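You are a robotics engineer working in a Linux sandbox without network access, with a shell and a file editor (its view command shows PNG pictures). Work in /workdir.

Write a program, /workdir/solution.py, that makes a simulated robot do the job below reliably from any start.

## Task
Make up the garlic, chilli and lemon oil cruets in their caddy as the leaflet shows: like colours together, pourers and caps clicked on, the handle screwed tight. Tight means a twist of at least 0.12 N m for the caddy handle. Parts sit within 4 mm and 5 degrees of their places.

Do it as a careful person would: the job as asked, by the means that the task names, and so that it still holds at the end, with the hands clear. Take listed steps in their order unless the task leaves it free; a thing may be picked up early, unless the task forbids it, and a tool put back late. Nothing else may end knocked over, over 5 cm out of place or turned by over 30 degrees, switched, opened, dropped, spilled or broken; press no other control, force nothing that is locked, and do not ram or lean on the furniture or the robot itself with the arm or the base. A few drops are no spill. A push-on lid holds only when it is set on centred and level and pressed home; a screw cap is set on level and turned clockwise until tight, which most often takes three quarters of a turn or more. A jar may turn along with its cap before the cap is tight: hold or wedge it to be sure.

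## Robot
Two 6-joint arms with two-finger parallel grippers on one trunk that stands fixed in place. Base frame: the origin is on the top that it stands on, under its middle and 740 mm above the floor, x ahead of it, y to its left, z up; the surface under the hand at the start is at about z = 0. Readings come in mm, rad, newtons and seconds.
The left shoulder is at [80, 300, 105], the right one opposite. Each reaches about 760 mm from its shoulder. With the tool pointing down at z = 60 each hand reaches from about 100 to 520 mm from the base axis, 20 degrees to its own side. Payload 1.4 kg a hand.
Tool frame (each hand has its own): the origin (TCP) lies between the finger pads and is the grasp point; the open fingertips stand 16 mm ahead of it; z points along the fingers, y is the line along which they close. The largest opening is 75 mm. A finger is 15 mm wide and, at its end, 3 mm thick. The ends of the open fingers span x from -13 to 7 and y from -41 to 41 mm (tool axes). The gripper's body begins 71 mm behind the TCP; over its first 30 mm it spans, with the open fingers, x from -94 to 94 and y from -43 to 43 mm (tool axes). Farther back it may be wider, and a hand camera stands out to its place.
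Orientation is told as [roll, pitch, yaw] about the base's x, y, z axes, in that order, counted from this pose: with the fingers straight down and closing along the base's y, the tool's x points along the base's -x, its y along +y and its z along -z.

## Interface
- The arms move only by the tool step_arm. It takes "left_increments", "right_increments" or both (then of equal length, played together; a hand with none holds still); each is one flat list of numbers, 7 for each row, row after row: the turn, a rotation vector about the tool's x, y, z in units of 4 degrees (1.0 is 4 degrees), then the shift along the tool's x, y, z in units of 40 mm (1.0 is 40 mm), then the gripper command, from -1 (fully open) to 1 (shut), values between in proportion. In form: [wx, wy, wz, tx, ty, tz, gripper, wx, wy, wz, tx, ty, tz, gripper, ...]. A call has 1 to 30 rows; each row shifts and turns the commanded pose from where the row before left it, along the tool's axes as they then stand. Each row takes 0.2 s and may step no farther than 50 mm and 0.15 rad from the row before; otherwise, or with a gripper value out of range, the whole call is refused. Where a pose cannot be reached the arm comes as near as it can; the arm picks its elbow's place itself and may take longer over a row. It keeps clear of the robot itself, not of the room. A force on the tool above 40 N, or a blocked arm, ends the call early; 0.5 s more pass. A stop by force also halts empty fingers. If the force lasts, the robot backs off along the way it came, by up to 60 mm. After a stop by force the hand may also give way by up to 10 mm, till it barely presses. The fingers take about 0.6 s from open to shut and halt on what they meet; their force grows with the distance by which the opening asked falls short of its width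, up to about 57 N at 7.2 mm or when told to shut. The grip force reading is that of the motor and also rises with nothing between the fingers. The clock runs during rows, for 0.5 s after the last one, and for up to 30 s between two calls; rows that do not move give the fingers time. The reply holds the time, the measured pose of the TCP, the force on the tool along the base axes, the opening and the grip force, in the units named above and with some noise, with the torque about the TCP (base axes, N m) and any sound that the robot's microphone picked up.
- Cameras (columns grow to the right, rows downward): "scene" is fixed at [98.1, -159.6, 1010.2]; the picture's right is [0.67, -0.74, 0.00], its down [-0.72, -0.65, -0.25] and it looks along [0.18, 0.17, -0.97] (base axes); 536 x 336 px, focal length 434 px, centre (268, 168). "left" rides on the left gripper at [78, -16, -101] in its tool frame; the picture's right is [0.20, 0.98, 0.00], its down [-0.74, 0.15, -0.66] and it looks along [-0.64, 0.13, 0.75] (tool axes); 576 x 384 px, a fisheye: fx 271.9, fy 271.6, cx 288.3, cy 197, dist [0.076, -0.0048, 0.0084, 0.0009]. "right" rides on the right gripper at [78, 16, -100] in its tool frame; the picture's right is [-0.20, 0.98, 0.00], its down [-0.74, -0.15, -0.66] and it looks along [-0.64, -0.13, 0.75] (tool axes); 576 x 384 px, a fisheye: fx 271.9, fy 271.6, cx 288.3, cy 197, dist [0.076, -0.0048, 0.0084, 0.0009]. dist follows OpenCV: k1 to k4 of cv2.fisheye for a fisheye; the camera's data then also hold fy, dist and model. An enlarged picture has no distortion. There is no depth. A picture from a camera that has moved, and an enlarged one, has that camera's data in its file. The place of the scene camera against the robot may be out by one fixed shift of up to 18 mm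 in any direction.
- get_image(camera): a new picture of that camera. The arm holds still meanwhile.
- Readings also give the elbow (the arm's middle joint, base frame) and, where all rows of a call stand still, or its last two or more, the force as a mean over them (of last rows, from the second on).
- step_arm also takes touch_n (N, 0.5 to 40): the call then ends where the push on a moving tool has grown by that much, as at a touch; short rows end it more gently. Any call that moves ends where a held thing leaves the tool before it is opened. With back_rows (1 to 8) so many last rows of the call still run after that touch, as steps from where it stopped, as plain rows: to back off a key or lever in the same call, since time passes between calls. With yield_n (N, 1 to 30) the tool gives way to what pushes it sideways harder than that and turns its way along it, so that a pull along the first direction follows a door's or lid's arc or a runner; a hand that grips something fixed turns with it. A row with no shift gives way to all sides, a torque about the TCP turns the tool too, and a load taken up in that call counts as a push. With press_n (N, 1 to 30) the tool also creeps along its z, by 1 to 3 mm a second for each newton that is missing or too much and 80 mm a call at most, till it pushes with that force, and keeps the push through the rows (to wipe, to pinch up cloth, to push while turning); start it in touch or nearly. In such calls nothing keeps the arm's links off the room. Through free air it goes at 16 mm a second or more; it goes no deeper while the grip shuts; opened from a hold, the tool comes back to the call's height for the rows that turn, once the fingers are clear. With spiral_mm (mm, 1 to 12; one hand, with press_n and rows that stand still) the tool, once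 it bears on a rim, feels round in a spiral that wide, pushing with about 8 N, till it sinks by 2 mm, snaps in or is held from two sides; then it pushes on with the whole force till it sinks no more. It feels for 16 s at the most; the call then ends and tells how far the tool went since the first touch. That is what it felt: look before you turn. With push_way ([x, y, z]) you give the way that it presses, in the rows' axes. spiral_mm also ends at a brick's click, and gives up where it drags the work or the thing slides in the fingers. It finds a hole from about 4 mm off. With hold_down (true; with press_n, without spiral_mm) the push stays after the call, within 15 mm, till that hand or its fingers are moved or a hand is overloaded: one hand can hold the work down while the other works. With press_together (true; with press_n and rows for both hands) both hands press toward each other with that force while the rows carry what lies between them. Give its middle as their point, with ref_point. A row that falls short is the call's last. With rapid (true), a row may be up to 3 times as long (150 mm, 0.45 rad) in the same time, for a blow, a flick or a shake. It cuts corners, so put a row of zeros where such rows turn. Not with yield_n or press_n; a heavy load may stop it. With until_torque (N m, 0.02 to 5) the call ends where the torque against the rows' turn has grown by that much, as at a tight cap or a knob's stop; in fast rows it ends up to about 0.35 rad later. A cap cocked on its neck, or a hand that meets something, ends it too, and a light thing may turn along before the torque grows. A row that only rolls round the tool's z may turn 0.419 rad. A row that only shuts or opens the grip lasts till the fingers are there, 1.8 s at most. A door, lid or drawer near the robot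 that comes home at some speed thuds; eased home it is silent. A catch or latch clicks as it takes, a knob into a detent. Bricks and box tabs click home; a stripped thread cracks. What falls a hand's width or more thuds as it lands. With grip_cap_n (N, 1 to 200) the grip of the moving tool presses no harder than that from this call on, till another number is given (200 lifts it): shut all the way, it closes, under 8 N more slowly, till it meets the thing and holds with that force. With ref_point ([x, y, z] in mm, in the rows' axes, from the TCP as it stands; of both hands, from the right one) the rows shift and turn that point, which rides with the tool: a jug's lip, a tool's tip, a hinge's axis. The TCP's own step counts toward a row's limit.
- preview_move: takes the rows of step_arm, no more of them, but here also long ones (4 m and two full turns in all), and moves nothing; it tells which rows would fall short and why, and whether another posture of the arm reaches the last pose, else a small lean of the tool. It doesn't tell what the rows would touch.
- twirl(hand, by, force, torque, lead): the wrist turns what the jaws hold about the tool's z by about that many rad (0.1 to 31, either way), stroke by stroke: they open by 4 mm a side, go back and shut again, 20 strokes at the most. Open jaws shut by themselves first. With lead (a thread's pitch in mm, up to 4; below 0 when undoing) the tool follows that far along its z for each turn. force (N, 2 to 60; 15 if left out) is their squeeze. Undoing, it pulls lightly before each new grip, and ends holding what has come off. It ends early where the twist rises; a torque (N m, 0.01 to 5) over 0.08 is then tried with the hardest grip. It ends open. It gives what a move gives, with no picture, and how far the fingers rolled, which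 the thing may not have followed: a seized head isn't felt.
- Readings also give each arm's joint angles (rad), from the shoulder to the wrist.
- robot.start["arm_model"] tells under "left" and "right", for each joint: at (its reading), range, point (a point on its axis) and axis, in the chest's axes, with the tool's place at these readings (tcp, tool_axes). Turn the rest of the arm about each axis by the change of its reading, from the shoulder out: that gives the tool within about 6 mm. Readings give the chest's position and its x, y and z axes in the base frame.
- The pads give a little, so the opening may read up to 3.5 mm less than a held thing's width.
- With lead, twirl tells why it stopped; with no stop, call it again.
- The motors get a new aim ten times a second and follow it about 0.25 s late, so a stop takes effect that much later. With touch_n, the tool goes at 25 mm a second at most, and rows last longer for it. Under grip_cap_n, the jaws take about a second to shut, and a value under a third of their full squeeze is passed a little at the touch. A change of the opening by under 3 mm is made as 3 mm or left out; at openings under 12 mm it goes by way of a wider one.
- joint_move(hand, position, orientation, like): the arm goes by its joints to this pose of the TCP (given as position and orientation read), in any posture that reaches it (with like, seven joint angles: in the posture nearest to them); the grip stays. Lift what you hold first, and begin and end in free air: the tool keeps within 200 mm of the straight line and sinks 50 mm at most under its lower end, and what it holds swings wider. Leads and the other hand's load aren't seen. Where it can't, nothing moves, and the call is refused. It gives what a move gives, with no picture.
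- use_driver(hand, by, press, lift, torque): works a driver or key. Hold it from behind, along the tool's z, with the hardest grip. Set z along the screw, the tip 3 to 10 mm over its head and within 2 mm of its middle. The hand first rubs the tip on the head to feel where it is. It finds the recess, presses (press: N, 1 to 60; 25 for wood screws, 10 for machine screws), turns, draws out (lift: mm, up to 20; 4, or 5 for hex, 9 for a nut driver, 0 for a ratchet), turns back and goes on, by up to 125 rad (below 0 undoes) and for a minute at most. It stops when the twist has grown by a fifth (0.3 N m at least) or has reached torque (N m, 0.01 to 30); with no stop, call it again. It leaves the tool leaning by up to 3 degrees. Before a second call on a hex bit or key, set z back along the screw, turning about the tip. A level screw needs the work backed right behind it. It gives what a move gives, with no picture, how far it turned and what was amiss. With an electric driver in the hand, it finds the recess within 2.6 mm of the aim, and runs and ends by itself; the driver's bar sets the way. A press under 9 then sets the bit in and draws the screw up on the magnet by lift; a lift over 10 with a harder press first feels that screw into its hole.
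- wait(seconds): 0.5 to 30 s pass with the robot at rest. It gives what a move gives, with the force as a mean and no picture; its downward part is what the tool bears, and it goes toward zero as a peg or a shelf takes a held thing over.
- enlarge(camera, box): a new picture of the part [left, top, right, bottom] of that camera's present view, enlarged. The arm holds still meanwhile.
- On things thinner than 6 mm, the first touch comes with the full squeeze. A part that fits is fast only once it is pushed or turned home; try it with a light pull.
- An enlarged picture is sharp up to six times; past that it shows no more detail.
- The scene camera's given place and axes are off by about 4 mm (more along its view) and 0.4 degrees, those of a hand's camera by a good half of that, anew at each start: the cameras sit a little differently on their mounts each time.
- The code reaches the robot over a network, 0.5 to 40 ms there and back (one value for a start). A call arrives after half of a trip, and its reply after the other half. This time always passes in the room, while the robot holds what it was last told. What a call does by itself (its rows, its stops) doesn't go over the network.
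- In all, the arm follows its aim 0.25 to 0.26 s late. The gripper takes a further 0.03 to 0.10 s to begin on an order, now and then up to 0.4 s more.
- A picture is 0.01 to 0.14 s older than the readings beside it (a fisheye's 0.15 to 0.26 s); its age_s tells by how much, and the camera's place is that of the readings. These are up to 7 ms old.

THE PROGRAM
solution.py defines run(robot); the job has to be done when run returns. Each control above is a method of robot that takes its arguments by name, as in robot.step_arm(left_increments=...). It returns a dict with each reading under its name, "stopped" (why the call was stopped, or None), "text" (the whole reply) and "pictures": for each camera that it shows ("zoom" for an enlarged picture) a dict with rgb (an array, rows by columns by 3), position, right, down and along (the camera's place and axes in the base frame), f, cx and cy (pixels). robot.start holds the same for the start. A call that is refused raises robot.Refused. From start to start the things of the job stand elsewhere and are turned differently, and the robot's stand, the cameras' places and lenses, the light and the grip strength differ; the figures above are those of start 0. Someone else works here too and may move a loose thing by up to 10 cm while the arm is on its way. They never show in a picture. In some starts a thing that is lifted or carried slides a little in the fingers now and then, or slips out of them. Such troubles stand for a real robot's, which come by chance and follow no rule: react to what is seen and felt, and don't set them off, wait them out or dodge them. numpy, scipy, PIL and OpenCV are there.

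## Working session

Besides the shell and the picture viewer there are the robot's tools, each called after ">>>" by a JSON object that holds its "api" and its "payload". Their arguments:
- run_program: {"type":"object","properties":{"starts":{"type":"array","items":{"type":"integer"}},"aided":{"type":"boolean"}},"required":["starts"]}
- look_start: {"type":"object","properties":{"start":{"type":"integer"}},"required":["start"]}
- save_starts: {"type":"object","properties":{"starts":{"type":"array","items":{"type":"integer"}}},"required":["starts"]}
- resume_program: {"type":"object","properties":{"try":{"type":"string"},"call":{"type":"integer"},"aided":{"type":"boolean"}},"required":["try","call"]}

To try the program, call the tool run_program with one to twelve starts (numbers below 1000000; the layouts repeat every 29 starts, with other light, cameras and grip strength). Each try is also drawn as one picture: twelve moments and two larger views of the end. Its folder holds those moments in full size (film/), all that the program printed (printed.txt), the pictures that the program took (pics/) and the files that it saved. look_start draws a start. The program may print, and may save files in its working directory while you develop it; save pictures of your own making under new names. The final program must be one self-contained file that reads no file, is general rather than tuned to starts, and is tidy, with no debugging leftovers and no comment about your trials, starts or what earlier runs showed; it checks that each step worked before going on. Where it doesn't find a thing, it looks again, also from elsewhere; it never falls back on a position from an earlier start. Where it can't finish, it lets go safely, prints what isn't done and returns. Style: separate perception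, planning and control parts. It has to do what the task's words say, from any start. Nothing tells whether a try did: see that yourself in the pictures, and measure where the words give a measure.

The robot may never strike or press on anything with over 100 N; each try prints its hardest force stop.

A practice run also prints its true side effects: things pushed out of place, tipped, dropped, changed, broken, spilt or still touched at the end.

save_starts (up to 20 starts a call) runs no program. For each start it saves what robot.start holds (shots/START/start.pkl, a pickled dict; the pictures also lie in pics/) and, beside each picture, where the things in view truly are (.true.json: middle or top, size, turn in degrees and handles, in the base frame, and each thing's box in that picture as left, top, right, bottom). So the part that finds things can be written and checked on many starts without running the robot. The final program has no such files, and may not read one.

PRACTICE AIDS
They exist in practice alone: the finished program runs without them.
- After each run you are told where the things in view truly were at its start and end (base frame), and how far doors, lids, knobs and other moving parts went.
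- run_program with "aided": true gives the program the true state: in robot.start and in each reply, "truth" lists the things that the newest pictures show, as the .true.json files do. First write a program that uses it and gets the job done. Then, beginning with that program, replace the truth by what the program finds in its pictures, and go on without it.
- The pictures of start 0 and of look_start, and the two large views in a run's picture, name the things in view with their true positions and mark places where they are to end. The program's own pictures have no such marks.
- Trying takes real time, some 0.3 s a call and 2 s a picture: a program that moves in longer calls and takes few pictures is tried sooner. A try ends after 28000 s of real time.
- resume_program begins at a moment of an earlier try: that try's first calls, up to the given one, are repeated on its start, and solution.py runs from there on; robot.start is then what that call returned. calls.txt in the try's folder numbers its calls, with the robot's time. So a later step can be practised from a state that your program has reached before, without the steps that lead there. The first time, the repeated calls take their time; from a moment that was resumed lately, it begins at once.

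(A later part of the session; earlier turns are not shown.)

```bash
cd /workdir && cat src/e_plan.py
```

```text
# ======================================================================
# Planning: room for the arm
# ======================================================================

def finger_points():
    """Points on one finger, closed to the middle, as (x, y, z, radius)."""
    rows = []
    for z in (16, 11, 5, -2, -10, -19, -29, -40, -50, -60):
        back = -8 - 0.9 * (16 - z)
        thick = np.interp(-z, [-15, 12, 24, 60], [3, 7.7, 12.4, 27])
        rows += [(x, y, z, 0) for x in np.linspace(back, 6.5, 2 + int((6.5 - back) / 12))
                 for y in (0, thick)]
    return np.array(rows)


FINGER_POINTS = finger_points()
HAND_BALLS = np.array(
    [(x, y, -72, 13) for x in (-80, -60, -40, -20, 0) for y in (-52, -31, -10, 10, 31, 52)]
    + [(x, y, -60, 8) for x in (-90, -78) for y in (-38, -25, -12, 0, 12, 25, 38)]
    + [(-44, 0, z, 36) for z in (-105, -135, -165)] + [(x, 0, -122, 13) for x in (5, 25, 45, 62)])
CAMERA_BALL = np.array([85, 18, -110, 24])
HAND_BOXES = [(-8, (8, 32), -12, 20), (-30, (30, 50), -60, -12), (-40, (48, 58), -90, -55),
              (-44, (30, 30), -205, -90), (50, (55, 36), -140, -82)]
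UPPER_ARM_RADIUS = 48.0
JOINT_LEVERS = np.array([600, 600, 450, 330, 260, 140])
WALL = 660.0


def hand_balls(side, opening):
    """The hand in its tool's frame, as balls."""
    finger = FINGER_POINTS + [0, opening / 2, 0, 0]
    return np.vstack([finger, finger * [1, -1, 1, 1], HAND_BALLS,
                      CAMERA_BALL * [1, -1 if side == "left" else 1, 1, 1]])


def part_balls(kind, where):
    """A part with this pose, as balls along its axis."""
    rows = []
    for radius, foot, top in BULK[kind]:
        for z in np.linspace(foot, top, 2 + int((top - foot) / 12)):
            rows += [(*apply(where, radius * level(k * math.pi / 4) + UP * z), 0) for k in range(8)]
    return np.array(rows)


def moved(balls, by):
    return np.column_stack([apply(by, balls[:, :3]), balls[:, 3]])


def link_balls(points):
    """The arm from its shoulder to its wrist, as balls; points are its joints."""
    shares = np.linspace(0, 1, 6)[:, None]
    middles = np.vstack([a + shares * (b - a) for a, b in zip(points[1:4], points[2:5])])
    return np.column_stack([middles, np.repeat([45, 45, 40], 6)])


def gap_to_line(balls, a, b):
    """How far the balls stay from the stretch between two points."""
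    shares = np.clip((balls[:, :3] - a) @ (b - a) / norm(b - a) ** 2, 0, 1)[:, None]
    return (np.linalg.norm(balls[:, :3] - a - shares * (b - a), axis=1) - balls[:, 3]).min()


class Obstacles:
    """Upright boxes with rounded corners, each in a frame of its own."""

    def __init__(self):
        self.frames, self.sizes = np.zeros((0, 4, 4)), np.zeros((0, 5))

    def add(self, where, radius, foot, top, half=(0, 0)):
        self.frames = np.concatenate([self.frames, inverse(where)[None]])
        self.sizes = np.vstack([self.sizes, [*half, radius, foot, top]])

    def add_part(self, part):
        if part.kind == "tray":
            for k in range(4):
                half = np.abs(level((k + 1) * math.pi / 2)[:2]) * (TRAY_HALF - 2)
                middle = level(k * math.pi / 2) * [*TRAY_HALF - 2, 0]
                self.add(part.pose @ pose(middle), 1, -10, TRAY_RIM, half)
            return
        for radius, foot, top in BULK[part.kind]:
            self.add(part.pose, radius, foot, top)

    def add_feet(self, belief):
        """The foot of each arm, and the room over its plate that the robot keeps clear of."""
        for tool in belief.tools.values():
            foot = tool.kinematics.base * [1, 1, 0]
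            self.add(pose(foot), 56, 0, 170)
            self.add(pose(foot), 9, 0, 76, (34, 100))

    def gaps(self, balls):
        """How far each ball stays from the nearest obstacle."""
        local = balls[:, :3] @ self.frames[:, :3, :3].transpose(0, 2, 1) + self.frames[:, None, :3, 3]
        sizes = self.sizes[:, None]
        out = np.maximum(np.abs(local[..., :2]) - sizes[..., :2], 0)
        beside = np.hypot(out[..., 0], out[..., 1]) - sizes[..., 2]
        above = np.maximum(sizes[..., 3] - local[..., 2], local[..., 2] - sizes[..., 4])
        apart = np.where((beside > 0) & (above > 0), np.hypot(beside, above),
                         np.maximum(beside, above))
        return apart.min(axis=0) - balls[:, 3]


def parking_joints(kinematics):
    """A posture high up and out of the way on the arm's own side."""
    azimuth = 0.45 * np.sign(kinematics.base[1])
    place = kinematics.base * [1, 1, 0] + 190 * level(azimuth) + UP * 300
    return kinematics.solve(pose(place, tool_rotation(azimuth, 50 * DEG)))


class Room:
    """What one arm has to keep clear of, and how much room it has in a posture.

    With alone, the other arm is taken to be parked, wherever it is now.
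    """

    JOINT_MARGIN = 2.5 * DEG

    def __init__(self, belief, side, without=(), alone=False):
        self.belief, self.tool = belief, belief.tools[side]
        self.kinematics = self.tool.kinematics
        self.things, self.feet = Obstacles(), Obstacles()
        self.feet.add_feet(belief)
        self.add_fixtures()
        other = belief.tools[other_side(side)]
        self.add_arm(other.kinematics, parking_joints(other.kinematics) if alone else other.joints)
        for part in belief.found_parts():
            if part not in without and part.root is not self.tool:
                self.things.add_part(part)
        held = belief.held_by(self.tool)
        self.load = np.zeros((0, 4)) if held is None else part_balls(held.kind, held.local)

    def add_fixtures(self):
        """The table, the camera's pole, the wall, and what stands behind and beyond the tray."""
        add, tray = self.things.add, self.belief.tray
        add(pose(), 5000, -500, -2)
        add(pose(), 55, 0, 1000)
        add(pose([WALL + 100, 0, 0]), 0, 0, 1000, (100, 2000))
        if tray.known:
            x, y, _ = tray.middle
            add(tray.pose, 0, -10, TRAY_FLOOR - 2, TRAY_HALF)
            add(pose([x + 345, y - 75, 0], rot([0, 0.3, 0])), 0, -100, 340, (191, 250))
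            add(pose([400, y - 600, 0]), 0, 0, 70, (500, 300))
        else:
            add(pose([620, -280, 0], rot([0, 0.3, 0])), 0, -100, 340, (191, 400))

    def add_arm(self, kinematics, joints):
        tool, points, _ = kinematics.chain(joints)
        for a, b in zip([points[0] * [1, 1, 0], *points[1:4]], points[1:5]):
            self.things.add(pose(a, rot_onto(UP, unit(b - a))), 60, -40, norm(b - a) + 40)
        for x, half, foot, top in HAND_BOXES:
            self.things.add(tool @ pose([x, 0, 0]), 10, foot, top, half)

    def cover_unknown(self, top):
        """Takes the whole table to be filled up to this height."""
        self.things.add(pose([600, 0, 0]), 0, -100, top, (460, 900))

    def joints(self, tool):
        """The true joint angles for a tool pose, and their least margin; None if out of reach."""
        joints = self.kinematics.solve(tool)
        if joints is None:
            return None, -1.0
        margin = self.margin(joints)
        return (joints if margin > self.JOINT_MARGIN else None), margin

    def margin(self, joints):
        """How far the joints are from their limits; only a close call is reckoned in full."""
        low, high = self.kinematics.limits.T
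        for rounds in (0, 1):
            read = self.tool.joints_to_read(joints, rounds)
            margin = min((read - low).min(), (high - read).min(), read[2] - 28 * DEG)
            if not -2 * DEG < margin < 10 * DEG:
                break
        return margin

    def gap(self, joints, opening, loaded=True):
        """The least gap between the arm, with what it holds, and anything else."""
        tool, points, _ = self.kinematics.chain(joints)
        hand = hand_balls(self.tool.side, opening)
        if loaded:
            hand = np.vstack([hand, self.load])
        hand = moved(hand, tool)
        return min(self.things.gaps(np.vstack([hand, link_balls(points)])).min(),
                   self.feet.gaps(hand).min(), gap_to_line(hand, *points[1:3]) - UPPER_ARM_RADIUS,
                   *(np.abs(joints - barred) @ JOINT_LEVERS - 80 for barred in self.tool.barred))

    def sight_gap(self, tool, target, spare):
        """How widely the camera's line of sight passes things, but for its last stretch."""
        eye = apply(tool, self.tool.camera.local[:3, 3])
        steps = np.arange(spare, max(norm(eye - target), spare + 1), 8.0)[:, None]
        line = target + steps * unit(eye - target)
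        return self.things.gaps(np.column_stack([line, np.zeros(len(line))])).min()

    # ---- paths

    def leg_is_free(self, a, b, opening, needed):
        """Whether the straight way between two postures keeps the gap that needed asks for."""
        share = 0.0
        length = np.abs(b - a) @ JOINT_LEVERS + 1
        while share < 1:
            joints = a + share * (b - a)
            gap = self.gap(joints, opening)
            spare = gap - needed(joints)
            if spare < 0:
                return False
            share += max(spare, 12) / length
        return True

    def path(self, goal, opening):
        """Postures that lead from the present one to goal, as roomily as can be; None if none do."""
        routes = (self.route(goal, opening, *room) for room in ((14, 0), (10, 40), (6, 90)))
        return next(filter(None, routes), None)

    def route(self, goal, opening, margin, grace):
        """A way to goal whose gaps widen to the margin, from so far beyond its ends on."""
        start = self.tool.joints
        ends = [(self.kinematics.chain(q)[0], self.gap(q, opening)) for q in (start, goal)]

        def needed(joints):
            here = self.kinematics.chain(joints)[0][:3, 3]
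            return min(margin, *(gap - 1.5 + 0.12 * max(0, norm(here - end[:3, 3]) - grace)
                                 for end, gap in ends))

        def length(route):
            return sum(np.abs(b - a) @ [5, 4, 3, 2, 1.5, 1] for a, b in zip(route[:-1], route[1:]))

        ways_out, ways_in = ([None, *self.raised(end, opening, needed)] for end, _ in ends)
        routes = [[q for q in (start, a, middle, b, goal) if q is not None]
                  for middle in (None, parking_joints(self.kinematics))
                  for a in ways_out for b in ways_in]
        known = {}
        for route in sorted(routes, key=length):
            legs = list(zip(route[:-1], route[1:]))
            if any(known.get((id(a), id(b))) is False for a, b in legs):
                continue
            for a, b in legs[::2] + legs[1::2]:
                if (id(a), id(b)) not in known:
                    known[id(a), id(b)] = self.leg_is_free(a, b, opening, needed)
                if not known[id(a), id(b)]:
                    break
            else:
                return route[1:]
        return None

    def raised(self, tool, opening, needed):
        """Free postures above a tool pose, tilted outward as far as the wrist needs it."""
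        outward = level(heading_of(tool[:3, 3] - self.kinematics.base))
        postures = []
        for rise, back in itertools.product((35, 75, 120, 180, 240), (0, 70)):
            higher = shifted(tool, UP * rise - outward * back)
            for tilt in np.arange(0, 61, 10) * DEG:
                joints, _ = self.joints(turned(higher, np.cross(outward, UP) * tilt, higher[:3, 3]))
                if joints is not None:
                    if self.gap(joints, opening) > needed(joints):
                        postures.append(joints)
                    break
        return postures


# ======================================================================
# Planning: grasps and views
# ======================================================================

# A way to hold a part: the tool's pose in the part's frame, the part's width there,
# and the turns of that pose about the part's axis that are worth a try.
Hold = namedtuple("Hold", "cost grasp width turns")
# A way to take a part: the arm, the hold's pose and width, the opening to come with,
# the least gap allowed on the way, how high above the part the hand first stops to
# look, the rests on the table that the part may be brought to (None if it goes to
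# its seat), and the tool's pose over that place.
Pick = namedtuple("Pick", "cost side grasp width opening gap rise rests end",
                  defaults=(None, None))
# A pose on the table in which a part may be left, and the cost of going on from there.
Rest = namedtuple("Rest", "cost pose")
# A way to put a part down: the tool's poses from the end back to where it comes from.
Placing = namedtuple("Placing", "cost way")
LEAST_GAP = 3.0
HOVER = 14.0


@contextmanager
def supposing(part, where):
    """Lets a part rest in this pose for the time being."""
    before = part.parent, part.local
    part.parent, part.local = None, where
    try:
        yield
    finally:
        part.parent, part.local = before


def grasp_at(height, tilt, reach):
    """The tool's pose on a part: tilted from its axis, the tips reaching so far past the axis."""
    rotation = tool_rotation(0, tilt)
    return pose(UP * height - rotation @ [-1, 0, FINGERTIP - reach], rotation)


def usual_grasp(kind, tilt, reach):
    """The grasp that is as low on a part as it may be when the part is put in its place."""
    grasp = grasp_at(0, tilt, reach)
    tips = apply(grasp, [(-5.6, 0, FINGERTIP), (5.6, 0, FINGERTIP)])
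    return shifted(grasp, UP * (HANDLING[kind].lowest - tips[:, 2].min()))


def reach_for_depth(tilt, depth):
    """The reach with which a fingertip's leading corner lies so deep beyond a part's axis."""
    return (depth - 5.6 * abs(math.cos(tilt))) / max(abs(math.sin(tilt)), 0.4)


def downward_in(where):
    """The heading, in a part's own frame, of the side that faces down."""
    return heading_of(-where[2, :3])


def spun(angle):
    return pose(rotation=rot(UP * angle))


class Planner:
    """Chooses arms, grasps, places to put things and places to look from."""

    HEADINGS = np.arange(0, 360, 15) * DEG
    TILTS = np.array([20, 25, 15, 30, 10, 35, 40, 45, 50, 0, -10, -20]) * DEG
    STEEP_TILTS = np.array([55, 50, 45, 60, 65, 40, 30, 20, 10]) * DEG
    PITCHES = np.array([0, 15, -15, 30, -30, 45, -45]) * DEG
    DEPTHS = [(0, 8), (0.2, 6), (1.4, 3.5), (4, 2)]
    ROLLS = np.array([0, 20, -20, 40, -40]) * DEG
    AWKWARD = 9.0

    def __init__(self, belief):
        self.belief = belief
        self.random = np.random.default_rng(0)

    @staticmethod
    def posture_cost(room, tools):
        """How awkward the tool poses are for the arm; None if one is out of reach."""
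        cost = 0.0
        for tool in tools:
            joints, margin = room.joints(tool)
            if joints is None:
                return None
            cost = max(cost, 3 * ramp(margin, 14 * DEG, 2 * DEG) ** 2
                       + 0.25 * (joints[4] - math.pi / 2) ** 2 + 0.08 * joints[5] ** 2)
        return cost

    @staticmethod
    def crowding_cost(room, tools, opening, least, limit):
< truncated 21 characters >f coming near things at these poses; None if too near or beyond limit."""
        cost = 0.0
        for tool in tools:
            gap = room.gap(room.kinematics.solve(tool), opening, False) if limit > 0 else -math.inf
            cost = max(cost, 0.15 * max(0, 7.5 - gap) ** 2)
            if gap < least or cost >= limit:
                return None
        return cost

    def station(self, room, options, openings, least, limit):
        """The cheapest of the options (cost, tool poses, point to see) with one of the openings.

        Each opening comes with its cost. Gives (cost, index, opening), or None if
        none costs less than limit.
        """
        ranked = []
        for index, (cost, tools, _) in enumerate(options):
            awkward = self.posture_cost(room, tools) if cost < limit else None
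            if awkward is not None:
                ranked.append((cost + awkward, index))
        best = None
        for cost, index in sorted(ranked):
            if cost >= limit:
                break
            _, tools, target = options[index]
            cost += 1.5 * ramp(room.sight_gap(tools[0], target, 38), 10, -10)
            for extra, opening in openings:
                crowding = self.crowding_cost(room, tools, opening, least, limit - cost - extra)
                if crowding is not None:
                    limit = cost + extra + crowding
                    best = limit, index, opening
        return best

    # ---- putting down

    def ways_to_seat(self, room, part, grasp):
        """The handle comes in sideways between two cruets, the other parts from above."""
        handling, seat = HANDLING[part.kind], self.belief.seat_pose(part)
        top = UP * (handling.clear + HOVER)
        tracks = [[0 * top, top / 3, 2 * top / 3, top]]
        if part.kind == "handle":
            gaps = [seat[:3, :3] @ -unit(ring_place(colour) * [1, 1, 0]) for colour in COLOURS]
            tracks = [[0 * top, top, top + 50 * gap, top + 105 * gap] for gap in gaps]
            tracks = [track for track in tracks if room.things.gaps(
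                part_balls(part.kind, shifted(seat, track[-1]))).min() > 8]
        for track, heading in itertools.product(tracks, self.HEADINGS):
            yield (0, [shifted(seat @ spun(heading) @ grasp, shift) for shift in track],
                   apply(seat, UP * handling.entry))

    def ways_to_rest(self, part, grasp, rests):
        """A squat part may be let go leaning, where the hand could not stand it upright."""
        most = HANDLING[part.kind].rights
        for rest in rests:
            lying, floor = lean_of(rest.pose) > 25 * DEG, lowest_of(part.kind, rest.pose)
            fingers_down = downward_in(rest.pose) - heading_of(grasp[:3, 2]) if lying else 0
            for share in (0,) if lying or not most else (0, -0.4, 0.4, -0.7, 0.7, -1, 1):
                lean = pose(rotation=rot(grasp[:3, 1] * share * most))
                for turn in self.HEADINGS + fingers_down:
                    end = set_on(part.kind, rest.pose @ spun(turn) @ lean, floor)
                    if (end @ grasp)[2, 2] < -0.3:
                        yield (rest.cost + 2 * share ** 2,
                               [shifted(end @ grasp, UP * up) for up in (0, 20, 45)], end[:3, 3])

    def placing(self, room, part, grasp, width, rests, limit=math.inf):
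        """The best way to bring a part in this grasp to one of the rests, or else its seat."""
        options = list(self.ways_to_seat(room, part, grasp) if rests is None
                       else self.ways_to_rest(part, grasp, rests))
        best = self.station(room, options, [(0, width + 10)], LEAST_GAP, limit)
        return best and Placing(best[0], options[best[1]][1])

    def clutter(self, part):
        """What a part left on the table has to stay clear of; the handle may lie across a rim."""
        things, rims = Obstacles(), part.kind != "handle"
        if rims:
            things.add(pose(self.belief.cruet_tray), CRUET_TRAY_RADIUS, 0, TRAY_RIM)
        things.add_feet(self.belief)
        for other in self.belief.found_parts():
            if other is not part and (rims or other.kind != "tray"):
                things.add_part(other)
        return things

    def free_spots(self, part, count):
        """Some clear spots between the middles of the trays, the roomiest first."""
        belief, chosen = self.belief, []
        x, y = np.meshgrid(np.arange(190, 341, 10.0),
                           np.arange(belief.tray.middle[1] - 60, belief.cruet_tray[1], 10))
        spots = np.column_stack([x.ravel(), y.ravel(), np.zeros(x.size)])
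        spots[:, 2] = belief.floor_heights(spots)
        gaps = self.clutter(part).gaps(np.column_stack([spots + UP * 4, np.zeros(len(spots))]))
        merits = np.minimum(gaps, 80) - 0.03 * np.linalg.norm(spots - part.middle, axis=1)
        merits[gaps < width_of(part.kind) / 2 + 14] = -math.inf
        while len(chosen) < count and merits.max() > -math.inf:
            chosen.append(spots[merits.argmax()])
            merits[np.linalg.norm(spots - chosen[-1], axis=1) < 45] = -math.inf
        return chosen

    def lying_poses(self, part):
        """Poses of the part on its side, at free spots and turned every way."""
        things = self.clutter(part)
        poses = (lying_pose(part.kind, spot, heading)
                 for spot in self.free_spots(part, 6) for heading in self.HEADINGS[::2])
        return [where for where in poses if things.gaps(part_balls(part.kind, where)).min() > 7]

    def useful_rests(self, part, poses, onward_rests, count):
        """The first few of the poses from which the part can be taken on."""
        rests = []
        for where in poses:
            with supposing(part, where):
                onward = self.pick(part, onward_rests)
            if onward:
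                rests.append(Rest(onward.cost, where))
            if len(rests) == count:
                break
        return [rest._replace(cost=rest.cost - min(r.cost for r in rests)) for rest in rests]

    def any_rests(self, part):
        """Rests for a held part that cannot be brought to where it was meant to go."""
        rests = []
        if part.kind != "handle":
            rests += [Rest(0, pose(spot)) for spot in self.free_spots(part, 5)]
        if part.kind != "cruet" or not part.upright:
            rests += [Rest(6, where) for where in self.lying_poses(part)]
        return rests

    @staticmethod
    def stroke(room, tool, axis):
        """How far the hand can swing about the handle: counter-clockwise, and clockwise."""
        ends, opening = [], HANDLING["handle"].width + 12
        for way in (1, -1):
            angle = 0.0
            while angle < 80 * DEG:
                joints, margin = room.joints(turned(tool, UP * way * (angle + 4 * DEG), axis))
                if margin < 5 * DEG or room.gap(joints, opening, False) < 5:
                    break
                angle += 4 * DEG
            ends.append(angle)
        return ends

    # ---- picking up

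    def holds(self, part, to_lay):
        """Holds that suit the way the part rests; there are more if it is only to be laid down."""
        kind, width, lean = part.kind, HANDLING[part.kind].width, lean_of(part.pose)
        if part.upright:
            best_tilt = (10 if HANDLING[kind].push else 20) * DEG
            for tilt in self.TILTS:
                yield Hold(4 * (tilt - best_tilt) ** 2, usual_grasp(kind, tilt, 7), width,
                           self.HEADINGS)
            return
        for (cost, depth), way in itertools.product(self.DEPTHS, (1, -1)):
            turns = downward_in(part.pose) + (way < 0) * math.pi + self.ROLLS
            if lean > 160 * DEG:
                turns = self.HEADINGS
            for tilt in way * self.STEEP_TILTS[np.abs(self.STEEP_TILTS - lean) < 55 * DEG]:
                grasp = usual_grasp(kind, tilt, reach_for_depth(tilt, depth))
                yield Hold(cost, grasp, width, turns)
                if kind == "cap":
                    yield Hold(cost + 1.5, shifted(grasp, UP * 4), width, turns)
            for (height, across), pitch in itertools.product(OTHER_HOLDS[kind] * to_lay, self.PITCHES):
                tilt = way * min(lean + pitch, 150 * DEG)
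                yield Hold(cost, grasp_at(height, tilt, reach_for_depth(tilt, depth)), across, turns)
            if to_lay and kind == "cap":
                by_ends = grasp_at(0, math.pi / 2, depth)
                by_ends = pose(head_of(kind), rot([way * math.pi / 2, 0, 0])) @ by_ends
                yield Hold(cost + 1, by_ends, height_of(kind), downward_in(part.pose) + self.PITCHES)

    def picking(self, room, part, hold, gap, limit):
        """The best way for one arm to come at a part for this hold, or None."""
        height = hold.grasp[2, 3]
        rise = max(45.0, height_of(part.kind) - height + 30) if part.upright else 45.0
        grasps = [spun(turn) @ hold.grasp for turn in hold.turns]
        options = [(0 if part.upright else 4 * (part.pose @ grasp)[2, 1] ** 2,
                    [shifted(part.pose @ grasp, UP * up) for up in (0, 10, 25, rise)],
                    apply(part.pose, UP * height)) for grasp in grasps]
        snug = hold.width + 5 * (part.kind == "infuser")
        best = self.station(room, options, [(0, snug + 16), (0.5, snug + 11), (1.5, snug + 7)],
                            gap, limit)
        return best and Pick(best[0], room.tool.side, grasps[best[1]], hold.width, best[2], gap, rise)

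    def pick(self, part, rests, gap=LEAST_GAP):
        """The best pick after which the same hand can bring the part to a rest or its seat."""
        best, to_lay = None, bool(rests) and lean_of(rests[0].pose) > 25 * DEG
        for side in SIDES:
            room, room_after = (Room(self.belief, side, gone, alone=True) for gone in ([], [part]))
            for hold in self.holds(part, to_lay):
                limit = (best.cost if best else math.inf) - hold.cost
                pick = limit > 0 and self.picking(room, part, hold, gap, limit)
                placing = pick and self.placing(room_after, part, pick.grasp, hold.width, rests,
                                                limit - pick.cost)
                if placing:
                    best = pick._replace(cost=hold.cost + pick.cost + placing.cost, rests=rests,
                                         end=placing.way[-1])
        return best

    def still_fits(self, part, plan):
        """Whether a pick can be made, now that more is known of where things are."""
        room = Room(self.belief, plan.side)
        joints, _ = room.joints(part.pose @ plan.grasp)
        return joints is not None and room.gap(joints, plan.opening) > plan.gap - 1.5

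    def next_pick(self, part):
        """The pick that gets a part on: to its seat if it can, else to a better rest.

        A fallen part that has to be pressed home is stood up first. One that lies
        awkwardly is first laid down elsewhere. Tight gaps are the last resort.
        """
        must_stand = not part.upright and HANDLING[part.kind].push > 0
        onward, pick = None, None if must_stand else self.pick(part, None)
        if must_stand or part.upright and pick is None and part.kind != "handle":
            onward = self.useful_rests(part, map(pose, self.free_spots(part, 12)), None, 4)
            pick = self.pick(part, onward)
        if pick and (part.upright or pick.cost < self.AWKWARD * (1 + part.rested)):
            return pick
        laid = [] if part.upright else self.useful_rests(part, self.lying_poses(part), onward, 8)
        return (self.pick(part, laid) or pick or self.pick(part, onward, 0)
                or self.pick(part, laid, 0))

    # ---- views

    def high_postures(self, room, count):
        """Free postures, drawn at random, in which the camera looks down on the table."""
        draw, base = self.random.uniform, room.kinematics.base
        for _ in range(count):
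            azimuth = draw(-1.5, 1.0) * np.sign(base[1])
            place = base * [1, 1, 0] + draw(90, 450) * level(azimuth) + UP * draw(130, 330)
            rotation = tool_rotation(azimuth, draw(5, 45) * DEG) @ rot(UP * draw(-2, 2))
            rotation = rot(level(azimuth) * draw(-0.5, 0.5)) @ rotation
            joints, _ = room.joints(pose(place, rotation))
            if joints is not None:
                yield joints, pose(place, rotation)

    def sight_worth(self, tool, tool_pose, points, best_distance):
        """How well the camera would see each point from this tool pose, from 0 to 1."""
        camera = tool_pose @ tool.camera.local
        seen = apply(inverse(camera), points)
        uv, distance = tool.lens.project(seen), np.linalg.norm(seen, axis=1)
        inside = np.minimum(uv, tool.lens.size - uv).min(axis=1)
        steep = (camera[2, 3] - points[:, 2]) / distance
        hidden = gripper_hides(tool.opening, tool.camera.local[:3, 3],
                               apply(tool.camera.local, seen), 8)
        slanting = np.interp(steep, (0.25, 0.6, 0.85, 0.95), (0, 1, 1, 0.3))
        return (ramp(inside, 15, 45) * slanting * ~hidden * (seen[:, 2] > 0)
                * np.minimum(1, (best_distance / distance) ** 2))

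    def view(self, rooms, points, weights, like=None):
        """Arms and postures that would see most of the weighted points, best first.

        Postures near the one given as like are much preferred.
        """
        views = []
        for room in rooms:
            tool = room.tool
            for joints, tool_pose in self.high_postures(room, 500):
                worth = weights @ self.sight_worth(tool, tool_pose, points, 330)
                if like is not None:
                    worth *= math.exp(-np.abs(joints - like) @ [1.5, 1.5, 1, 1, 0.7, 0.5])
                views.append((worth * (1 - 0.03 * np.abs(joints - tool.joints).sum()), room, joints))
        views.sort(key=lambda view: -view[0])
        return ((room, joints) for _, room, joints in views
                if room.gap(joints, room.tool.opening) > 20)

    def close_view(self, room, sight, target, taken):
        """Free postures that see a target past all in sight, across the lines taken; best first."""
        tool, views = room.tool, []
        for joints, tool_pose in self.high_postures(room, 2500):
            line = unit(apply(tool_pose, tool.camera.local[:3, 3]) - target)
            fresh = min((1 - (line @ other) ** 2 for other in taken), default=1)
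            worth = self.sight_worth(tool, tool_pose, target[None], 220)[0] * (0.05 + fresh)
            if worth > 0:
                views.append((worth * (1 - 0.03 * np.abs(joints - tool.joints).sum()),
                              joints, tool_pose))
        views.sort(key=lambda view: -view[0])
        return (joints for _, joints, tool_pose in views
                if sight.sight_gap(tool_pose, target, 22) > 7 and room.gap(joints, tool.opening) > 20)
```

```bash
cd /workdir && cat src/f_control.py
```

```text
# ======================================================================
# Control: moving the arms and taking pictures
# ======================================================================

class Setback(Exception):
    """A step did not go as planned; the job takes stock and tries anew."""


class Blocked(Setback):
    """The arm gets no farther the way that it was going."""


def eased(count):
    """Shares of a way, one for each row, that start and end gently."""
    shares = np.arange(1, count + 1) / count
    return shares ** 2 * (3 - 2 * shares)


def shortfall(reply):
    """By how many mm the robot cut a move short, to keep clear of itself."""
    misses = re.findall(r"would meet [^;]*; short by ([\d.]+) mm", reply["text"])
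    return max(map(float, misses), default=0.0)


class Arm:
    """One arm. Goals are true poses; the belief turns them into what the motors are told."""

    ROW_SHIFT, ROW_TURN, SWING_TURN = 42.0, 0.135, 0.09

    def __init__(self, robot, belief, side):
        self.robot, self.belief, self.side = robot, belief, side
        self.tool = belief.tools[side]
        self.asked = MAX_OPENING
        self.wood = wood_colour(robot.start["pictures"][side]["rgb"])
        self.clicks = 0

    def take(self, reply):
        self.clicks += any(sound in str(reply.get("heard")) for sound in ("snap", "click"))
        for side, tool in self.belief.tools.items():
            self.belief.take_reading(side, read_pose(reply, side))
            tool.opening = reply[side + "_width"]
        return reply

    def send(self, changes, still=1, opening=None, **options):
        """Moves the tool by these changes of pose, a row for each; tells why it stopped, if so.

        A new opening is taken on half way.
        """
        twists = [twist_of(change) for change in changes] + [np.zeros(6)] * still
        rows = []
        for twist in twists:
            if opening is not None and len(rows) >= len(changes) // 2:
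                self.asked = float(np.clip(opening, 0, MAX_OPENING))
            rows.append([*twist[3:] / (4 * DEG), *twist[:3] / 40, 1 - 2 * self.asked / MAX_OPENING])
        for first in range(0, len(rows), 30):
            flat = [round(float(value), 5) for row in rows[first:first + 30] for value in row]
            try:
                reply = self.take(self.robot.step_arm(**{self.side + "_increments": flat},
                                                      **options))
            except self.robot.Refused as refusal:
                raise Setback(f"a move was refused: {refusal}") from None
            if shortfall(reply) > 3:
                self.tool.barred.append(self.tool.joints)
                raise Blocked(f"the {self.side} arm would meet the robot")
            if reply["stopped"]:
                return reply["stopped"]
        return None

    def trace(self, readings, start=None, **options):
        """Moves the tool through these poses, as they would be read."""
        poses = [self.tool.reading if start is None else start, *readings]
        return self.send([inverse(a) @ b for a, b in zip(poses[:-1], poses[1:])], **options)

    def to_read(self, goal):
        reading = self.tool.pose_to_read(goal)
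        if reading is None:
            raise Setback("a pose is out of reach")
        return reading

    def follow(self, route, opening=None):
        """Goes through these true postures, straight in the joints, and comes to rest."""
        chain, readings = self.tool.kinematics.chain, []
        stops = [self.tool.read_joints, *map(self.tool.joints_to_read, route)]
        for a, b in zip(stops[:-1], stops[1:]):
            coarse = [chain(a + share * (b - a))[0] for share in np.linspace(0, 1, 9)]
            steps = max(np.abs(b - a).max() / self.ROW_TURN,
                        *(8 * steps_in(p, q, self.ROW_SHIFT, self.ROW_TURN)
                          for p, q in zip(coarse[:-1], coarse[1:])))
            readings += [chain(a + share * (b - a))[0] for share in eased(int(1.5 * steps) + 2)]
        stopped = self.trace(readings, still=3, opening=opening)
        if stopped or steps_in(self.tool.reading, readings[-1], 15, 5 * DEG) > 1:
            raise Setback(f"the {self.side} arm did not get through: {stopped}")

    def slide(self, goal, step=20.0, **options):
        """Goes straight to a true pose."""
        here, there = self.tool.reading, self.to_read(goal)
        count = int(1.5 * steps_in(here, there, step, step / 250)) + 1
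        stopped = self.trace([between(here, there, share) for share in eased(count)], **options)
        if stopped:
            raise Blocked(f"the {self.side} hand was stopped: {stopped}")

    def lift(self, height):
        self.slide(shifted(self.tool.pose, UP * height))

    def miss(self, goal, point):
        """How far a point that rides with the tool is from where the goal puts it."""
        return apply(goal @ inverse(self.tool.pose), point) - point

    def settle(self, goal, point=None, within=0.35, tries=4):
        """Nudges the tool, against the joints' friction, till it stands at the goal.

        It gives up on something in its way before it presses hard.
        """
        riding = np.zeros(3) if point is None else apply(inverse(self.tool.pose), point)
        unheeded = np.zeros(3)
        for _ in range(tries):
            miss = self.miss(goal, apply(self.tool.pose, riding))
            miss[2] -= np.clip(miss[2], -1, 1)
            square = steps_in(self.tool.pose, goal, math.inf, 0.8 * DEG) < 1
            if square and norm(miss * [1, 1, 0.6]) < within:
                return
            aim = shifted(self.tool.pose, miss) if square else goal
            self.slide(aim)
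            unheeded += aim[:3, 3] - self.tool.pose[:3, 3]
            if norm(unheeded) > 10:
                self.slide(shifted(self.tool.pose, -unheeded))
                raise Blocked(f"the {self.side} hand meets something")

    def set_opening(self, opening):
        self.send([], still=3, opening=opening)
        return self.tool.opening

    def press(self, point, most):
        """Pushes straight down through a point, harder and harder, till it clicks."""
        start = command = self.tool.reading
        point, clicks = apply(start @ inverse(self.tool.pose), point), self.clicks
        for force in np.arange(3, most + 1, 3):
            here = shifted(start, UP * (self.tool.reading[2, 3] - start[2, 3]))
            if norm(self.tool.reading[:3, 3] - here[:3, 3]) > 6:
                break
            aim = self.tool.kinematics.aim_for(here, -force * UP, point)
            stopped = self.send([inverse(command) @ aim], still=0)
            command = self.tool.reading if stopped else aim
            if stopped or self.clicks > clicks:
                break
        here = shifted(start, UP * (self.tool.reading[2, 3] - start[2, 3]))
        self.trace([between(command, here, share) for share in eased(4)], command)

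    def swing(self, axis, angle, push=0.0, **options):
        """Turns the tool about an upright axis through a point, pushing down on it meanwhile.

        Tells why it stopped, if so.
        """
        start = self.tool.pose
        point = apply(self.tool.reading @ inverse(start), axis)
        shares = np.r_[0, eased(int(1.5 * abs(angle) / self.SWING_TURN) + 1), 1]
        readings = [self.to_read(turned(start, UP * angle * share, axis)) for share in shares]
        aims = [self.tool.kinematics.aim_for(each, -push * UP, point) for each in readings[:-1]]
        return self.trace([*aims, readings[-1]], **options)

    def twist(self, count=1):
        """How hard the tool is held back from turning clockwise, in N m."""
        return np.mean([self.take(self.robot.wait(seconds=0.5))[self.side + "_torque"][2]
                        for _ in range(count)])

    def look(self, focus=None):
        """A view from where the hand stands, enlarged around these points if they are few."""
        box = None if focus is None else self.box_around(focus)
        if box is None:
            reply = self.robot.get_image(camera=self.side)
        else:
            reply = self.robot.enlarge(camera=self.side, box=box)
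        picture = Picture(next(iter(reply["pictures"].values())), self.wood)
        return View(self.belief, self.tool, picture)

    def box_around(self, points):
        lens = self.tool.lens
        uv = np.clip(lens.project(apply(inverse(self.tool.camera.pose), points)), 0, lens.size)
        low, high = uv.min(axis=0), uv.max(axis=0)
        side = max(110, (high - low).max() + 30)
        if side > 330:
            return None
        corner = np.clip((low + high - side) / 2, 0, lens.size - side).astype(int)
        return [int(v) for v in (*corner, *(corner + int(side)))]
```

```bash
cd /workdir && cat src/d_eyes.py
```

```text
# ======================================================================
# Perception: following and finding the parts in pictures
# ======================================================================

SEEN, HIDDEN, MISSING = "seen", "hidden", "missing"
WORK_AREA = np.array([(90.0, -640.0), (480.0, 560.0)])
SCAN_STEP = 3.0
NUDGES = np.array(list(itertools.product((-3, 0, 3), (-3, 0, 3), (0,))))
# Doubts of a guessed pose: of its height (mm), its lean and its heading (degrees).
STANDING, TURNED, SETTLED, FALLEN = (0.3, 0.2, 0), (0.3, 0.2, 20), (2, 3, 10), (6, 12, 12)


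class Sighting(namedtuple("Sighting", "fit share rates breadth")):
    """A part's fit, the share of it in sight, its rates, and how widely it was sought."""

    @property
    def merit(self):
        return self.fit.matched - 0.003 * self.fit.surprise

    @property
    def convinces(self):
        """The wider the search, the more of the part has to match."""
        wide = ramp(self.breadth, 1, 4)
        return (self.fit.matched > 0.5 + 0.15 * wide and self.share > 0.15 + 0.15 * wide
                and self.fit.surprise < 25)

    @property
    def identifies(self):
        """Whether it would do for a part that might be anywhere."""
        return self.merit > 0.63 and self.fit.tinted > 0.35 and self.share > 0.5

    @property
    def likeness(self):
        return self.merit * min(1, self.fit.tinted + 0.3) * self.share ** 0.25


class View:
    """A picture of a hand's camera, held against the belief."""

    def __init__(self, belief, tool, picture):
        self.belief, self.tool, self.picture = belief, tool, picture

    # ---- what should be in sight

    def in_sight(self, points, skip=None):
        """Which points (camera frame) are in the picture and behind no thing but skip."""
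        camera = self.tool.camera
        clear = self.picture.holds(self.picture.project(points)) & (points[:, 2] > 10)
        rays, camera_pose = unit(points), camera.pose
        for tool in self.belief.tools.values():
            into = inverse(tool.pose) @ camera_pose
            clear[clear] = ~gripper_hides(tool.opening, into[:3, 3], apply(into, points[clear]))
        for other in self.belief.found_parts():
            if other is skip or other.kind == "tray":
                continue
            middle = apply(inverse(camera_pose), other.middle)
            size = math.hypot(height_of(other.kind), width_of(other.kind)) / 2
            near = clear & (middle @ middle - (rays @ middle) ** 2 < size ** 2)
            if near.any():
                into = inverse(other.pose) @ camera_pose
                clear[near] = ~thing_hides(other.kind, into[:3, 3], apply(into, points[near]), 0.3)
        return clear

    def outline(self, part, seen_pose):
        """The part's outline that is in sight, and what share of the whole that is."""
        eye = inverse(seen_pose)[:3, 3]
        spacing = np.clip(3 * norm(eye) / self.picture.focal[0],
                          *np.array([0.04, 0.15]) * width_of(part.kind))
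        whole = own_outline(part.kind, part.colour, eye, spacing)
        outline = subset(whole, self.in_sight(apply(seen_pose, whole.points), part))
        return outline, outline.trust.sum() / whole.trust.sum()

    def colour_shown(self, part, seen_pose=None):
        """The colour of what is taken for a part; PLAIN if too little of that faces the camera."""
        if part.colour == PLAIN:
            return PLAIN
        if seen_pose is None:
            seen_pose = inverse(self.tool.camera.pose) @ part.pose
        points, normals, areas = coloured_faces(part.kind)
        eye, seen = inverse(seen_pose)[:3, 3], apply(seen_pose, points)
        areas = areas * ((unit(eye - points) * normals).sum(axis=1) > 0.4)
        areas *= self.in_sight(seen, part) & ~thing_hides(part.kind, eye, points, 1.5)
        if areas.sum() < 0.08:
            return PLAIN
        tints = areas @ sample(self.picture.maps(0.7)[0], self.picture.project(seen)[None])[0]
        vivid = max((RED, YELLOW), key=lambda colour: tints[colour])
        return vivid if tints[vivid] > 0.3 * areas.sum() else WHITE

    # ---- following

    def fit(self, part, search=True):
        """Draws the part's outline onto the picture, near where it is believed to be."""
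        seen_pose, rates = self.belief.relation(part, self.tool.camera)
        spread = self.belief.spread(rates)
        outline, share = self.outline(part, seen_pose)
        if share < 0.15 or len(outline.points) < 14:
            return None
        starts, slack, breadth = [seen_pose], SCAN_STEP + 2, 0.0
        if search:
            starts, slack, breadth = likely_starts(self.picture, seen_pose, outline, spread)
        sightings = [self.fit_from(part, seen_pose, spread, start, slack) for start in starts]
        sightings = [Sighting(*each, rates, breadth) for each in sightings if each]
        return max(sightings, key=lambda each: each.merit, default=None)

    def fit_from(self, part, seen_pose, spread, start, slack):
        """The fit that a search from the pose start ends in, and the share of it in sight."""
        for _ in range(3):
            outline, share = self.outline(part, start)
            if share < 0.15 or len(outline.points) < 14:
                return None
            fit = fit_outline(self.picture, seen_pose, outline, spread, start, slack)
            moved = apply(fit.pose, outline.points) - apply(start, outline.points)
            if np.abs(moved).max() < 1.5:
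                break
            start, slack = fit.pose, 1.5
        return fit, share

    def follow(self, part):
        """Corrects the belief by the part's look; tells whether it was seen, hidden or missing."""
        sighting = self.fit(part)
        if sighting is None:
            return HIDDEN
        if sighting.merit < 0.7 and part.kind != "tray":
            before = self.belief.covariance.copy()
            self.doubt(part)
            wider = self.fit(part)
            if wider and wider.convinces and (wider.merit > sighting.merit + 0.1
                                              or not sighting.convinces):
                sighting = wider
            else:
                self.belief.covariance = before
        if not sighting.convinces:
            return MISSING if sighting.share > 0.4 and sighting.merit < 0.5 else HIDDEN
        self.belief.learn(sighting.rates, sighting.fit.information, sighting.fit.pull)
        return SEEN

    def doubt(self, part):
        """Allows that the part has been nudged, or has slid in the fingers."""
        if part.seated:
            self.doubt(part.parent)
        elif part.held:
            pinch = self.belief.tools[part.parent.side].pose @ pose(UP * 8)
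            self.belief.loosen(part, (4, 0.2, 4), (0.5, 6, 0.5), pinch)
        elif part.parent is not None:
            self.belief.loosen(part, (1.5, 1.5, 3), (2, 2, 0))
        elif part.kind in ("infuser", "handle") and part.upright:
            self.belief.loosen(part, (4, 4, 0.5), (3, 3, 0))
        elif part.upright:
            self.belief.loosen(part, (5, 5, 0), (0, 0, 4))
        else:
            self.belief.loosen(part, (5, 5, 1), (1, 1, 4), pose(part.middle))

    def follow_fingers(self):
        """Corrects the camera's mount by the look of the fingers."""
        seen_pose, rates = self.belief.relation(self.tool, self.tool.camera)
        spread, outline = self.belief.spread(rates), finger_outline(self.tool.opening)
        starts, slack, _ = likely_starts(self.picture, seen_pose, outline, spread)
        fit = fit_outline(self.picture, seen_pose, outline, spread, starts[0], slack)
        if fit.matched > 0.7 and fit.surprise < 25:
            self.belief.learn(rates, fit.information, fit.pull)
            return True
        return False

    # ---- finding

    def spots(self, around, radius):
        """A grid of points of the table within radius of a place."""
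        low = np.maximum(around[:2] - radius, WORK_AREA[0] - 60)
        high = np.minimum(around[:2] + radius, WORK_AREA[1] + [0, 60])
        x, y = np.meshgrid(*(np.arange(a, b, SCAN_STEP) for a, b in zip(low, high)))
        spots = np.column_stack([x.ravel(), y.ravel(), np.zeros(x.size)])
        return spots[np.hypot(*(spots - around)[:, :2].T) < radius]

    def promising(self, kind, colour, rest, spots):
        """Which shifts of the pose rest put a thing's coloured piece on its colour."""
        lathe, to_camera = SHAPES[kind][0], inverse(self.tool.camera.pose)
        radius, height = 0.85 * lathe.profile[:, 0].max(), np.median(lathe.profile[:, 1])
        probes = np.array([radius * level(k * math.pi / 4) + UP * height for k in range(8)])
        points = apply(to_camera @ rest, probes) + (spots @ to_camera[:3, :3].T)[:, None]
        uv = self.picture.project(points)
        inside = (self.picture.holds(uv) & (points[..., 2] > 10)).sum(axis=1) >= 5
        if colour == PLAIN or not inside.any():
            return inside
        tints = self.picture.maps(1.4)[0]
        values = np.concatenate([sample(tints, chunk)[..., colour]
                                 for chunk in np.array_split(uv[inside], 1 + len(uv) // 30000)])
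        inside[inside] = np.sort(values, axis=1)[:, -4:].mean(axis=1) > 0.4
        return inside

    def scan(self, kind, colour, rest, spots, pieces=None):
        """The best few matches of a thing in the pose rest, shifted to each spot: (score, pose)."""
        spots = spots[self.promising(kind, colour, rest, spots)]
        to_camera, scores = inverse(self.tool.camera.pose), np.zeros(len(spots))
        tiles = np.floor(spots[:, :2] / 60) @ [1000, 1]
        for tile in np.unique(tiles):
            chosen = tiles == tile
            middle = spots[chosen].mean(axis=0)
            seen_pose = to_camera @ shifted(rest, middle)
            outline = own_outline(kind, colour, inverse(seen_pose)[:3, 3], 2.5, pieces)
            outline = subset(outline, slice(None, None, 1 + len(outline.points) // 70))
            scores[chosen] = shift_scores(self.picture, seen_pose, outline,
                                          (spots[chosen] - middle) @ to_camera[:3, :3].T, SCAN_STEP)
        best = []
        while len(best) < 4 and len(scores) and scores.max() > 0.2:
            spot = spots[scores.argmax()]
            best.append((scores.max(), shifted(rest, spot)))
            scores[np.linalg.norm(spots - spot, axis=1) < 12] = 0
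        return best

    def caddy_guesses(self, spots):
        """Poses of the caddy: a vivid ring is found first, then the turn about that ring."""
        to_camera, guesses = inverse(self.tool.camera.pose), []
        for colour in (RED, YELLOW):
            for _, ring in self.scan("ring", colour, pose(UP * CADDY_FLOOR), spots)[:2]:
                for turn in np.arange(0, 360, 6) * DEG:
                    guess = ring @ pose(rotation=rot(UP * turn)) @ pose(-ring_place(colour))
                    seen_pose = to_camera @ guess
                    outline = joined([lathe_outline(lathe, inverse(seen_pose)[:3, 3], 8)
                                      for lathe in SHAPES["caddy"][2:]])
                    scores = shift_scores(self.picture, seen_pose, outline,
                                          NUDGES @ to_camera[:3, :3].T, 5)
                    guesses.append((scores.max(), shifted(guess, NUDGES[scores.argmax()])))
        return guesses

    def heads(self, part, spots):
        """The best few places for the head of a fallen part, whichever way it points."""
        kind, matches, heads = part.kind, [], []
        for heading, lean in directions(36, not part.disturbed):
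            rest = leaning_pose(kind, np.zeros(3), heading, lean)
            rest = shifted(rest, apply(rest, head_of(kind)) * [-1, -1, 0])
            matches += self.scan(kind, part.colour, rest, spots, pieces=1)
        eye = self.tool.camera.pose[:3, 3]
        for _, guess in sorted(matches, key=lambda match: -match[0]):
            ray = unit(apply(guess, head_of(kind)) - eye)
            if all(norm(ray - other) > 0.04 for other in heads) and self.is_open(part, guess):
                heads.append(ray)
        return heads[:4]

    def fallen_guesses(self, part, spots):
        """Poses of a fallen part: its head is found first, then the way it points from there."""
        guesses = []
        for ray in self.heads(part, spots):
            ways = directions(80 + int(height_of(part.kind) ** 2 / 40), not part.disturbed)
            matches = [self.pointing(part, ray, heading, lean) for heading, lean in ways]
            kept = []
            for score, guess in sorted(matches, key=lambda match: -match[0]):
                if len(kept) < 6 and all(guess[:3, 2] @ other[:3, 2] < 0.96 for _, other in kept):
                    kept.append((score, guess))
            guesses += kept
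        return guesses

    def pointing(self, part, ray, heading, lean):
        """How well a part matches that points this way, with its head on a ray: (score, pose)."""
        camera, kind = self.tool.camera.pose, part.kind
        guess = leaning_pose(kind, UP * TRAY_FLOOR / 2, heading, lean)
        to_head = apply(guess, head_of(kind)) - camera[:3, 3]
        seen_pose = inverse(camera) @ shifted(guess, ray * to_head[2] / ray[2] - to_head)
        outline = own_outline(kind, part.colour, inverse(seen_pose)[:3, 3], 2 + height_of(kind) / 30)
        outline = subset(outline._replace(trust=0 * outline.trust + 1), outline.outward.any(axis=1))
        scores = shift_scores(self.picture, seen_pose, outline, NUDGES, 2.5)
        return scores.max(), camera @ shifted(seen_pose, NUDGES[scores.argmax()])

    def is_open(self, part, guess):
        """Whether what is seen at the head of a part in this pose is not the head of another."""
        eye = self.tool.camera.pose[:3, 3]
        far = eye + unit(apply(guess, head_of(part.kind)) - eye) * 2000
        for other in self.belief.found_parts():
            if other.kind in HANDLING and other.colour == part.colour != PLAIN:
                into = inverse(other.pose)
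                if lathe_hides(SHAPES[other.kind][0], apply(into, eye), apply(into, [far]), 0)[0]:
                    return False
        return True

    def has_room(self, part, guess):
        """Whether a part could be there without running into a thing that has been found."""
        things = Obstacles()
        things.add(pose(), 55, 0, 1000)
        for other in self.belief.found_parts():
            if other.kind in ("caddy", *HANDLING):
                things.add_part(other)
        core = np.array([(*apply(guess, UP * z), 0.3 * radius) for radius, foot, top in BULK[part.kind]
                         for z in np.linspace(foot, top, 5)[1:-1]])
        return things.gaps(core).min() > 0

    def suppose(self, part, guess, doubt):
        """Takes a part to be about in this pose, with a doubt of its height, lean and heading."""
        self.belief.put(part, None, guess)
        height, lean, heading = doubt
        self.belief.loosen(part, (60, 60, height), (lean, lean, heading), pose(part.middle))

    def try_out(self, part, guess, doubt):
        """The sighting of a part that is about in this pose; the belief stays as it is."""
        before = part.parent, part.local, self.belief.covariance.copy()
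        self.suppose(part, guess, doubt)
        sighting = self.fit(part, search=False)
        part.parent, part.local, self.belief.covariance = before
        return sighting

    def adopt(self, part, guess, doubt):
        """Takes a part to be about in this pose, and corrects that by its look."""
        self.suppose(part, guess, doubt)
        sighting = self.fit(part, search=False)
        self.belief.learn(sighting.rates, sighting.fit.information, sighting.fit.pull)

    def guesses(self, part, around, radius):
        """Likely poses of a part, each with its doubt, in groups from the likeliest on."""
        def best(matches, count):
            ranked = [guess for _, guess in sorted(matches, key=lambda match: -match[0])]
            return [guess for guess in ranked
                    if self.has_room(part, guess) and self.is_open(part, guess)][:count]

        spots, last = self.spots(around, radius), part.pose
        if part.kind == "caddy":
            yield [(last, TURNED)] * part.known
            yield [(guess, TURNED) for guess in best(self.caddy_guesses(spots), 5)]
            return
        yield [(last, SETTLED), (end_for_end(part.kind, last), SETTLED)] * part.known
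        spots[:, 2] = TRAY_FLOOR / 2 if part.disturbed else TRAY_FLOOR
        yield [(guess, SETTLED if part.disturbed else STANDING)
               for guess in best(self.scan(part.kind, part.colour, pose(), spots), 5)]
        if part.disturbed and self.belief.seat_of(part)[0].located:
            seat, entry = self.belief.seat_pose(part), HANDLING[part.kind].entry
            if norm((seat[:3, 3] - around)[:2]) < 40:
                yield [(shifted(seat, UP * rise), SETTLED) for rise in (0, 4, min(entry, 12))]
        if part.disturbed or part.kind == "cap":
            spots[:, 2] = 0
            yield [(guess, FALLEN if part.disturbed else SETTLED)
                   for guess in best(self.fallen_guesses(part, spots), 24)]

    def best_guess(self, part, around, radius):
        """The likeliest pose of a part within radius of a place: (likeness, pose, doubt) or None.

        A pose counts for less the farther off it is, if the part has fallen over in it,
        and if it would have to be propped up.
        """
        best = None
        for group in self.guesses(part, around, radius):
            for guess, doubt in group:
                sighting = self.try_out(part, guess, doubt)
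                if not (sighting and sighting.identifies
                        and self.colour_shown(part, sighting.fit.pose) == part.colour):
                    continue
                where = self.tool.camera.pose @ sighting.fit.pose
                off = norm((apply(where, UP * height_of(part.kind) / 2) - around)[:2])
                likeness = (sighting.likeness - 0.04 * (lean_of(where) > 25 * DEG)
                            - 0.06 * math.sin(2 * lean_of(where)) ** 2
                            - 0.1 * (off / max(radius, 150)) ** 2)
                if best is None or likeness > best[0]:
                    best = likeness, guess, doubt
            if best and best[0] > 0.82:
                break
        return best

    def find(self, part, around, radius, least):
        """Looks for a part, of at least this likeness, near a place; tells whether it is found."""
        best = self.best_guess(part, around, radius)
        if best and best[0] > least:
            self.adopt(part, *best[1:])
            part.found = True
        return part.found

    def reconsider(self, part):
        """Takes a loose part to lie otherwise, if that matches much better; tells whether so."""
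        as_is, before = self.try_out(part, part.pose, SETTLED), part.pose
        part.found = False
        best = self.best_guess(part, part.middle, 15 + height_of(part.kind) / 2)
        part.found = True
        if not best or as_is and best[0] < as_is.likeness + 0.05:
            return False
        self.adopt(part, *best[1:])
        return steps_in(before, spun_like(before, part.pose), 6, 15 * DEG) > 1
```

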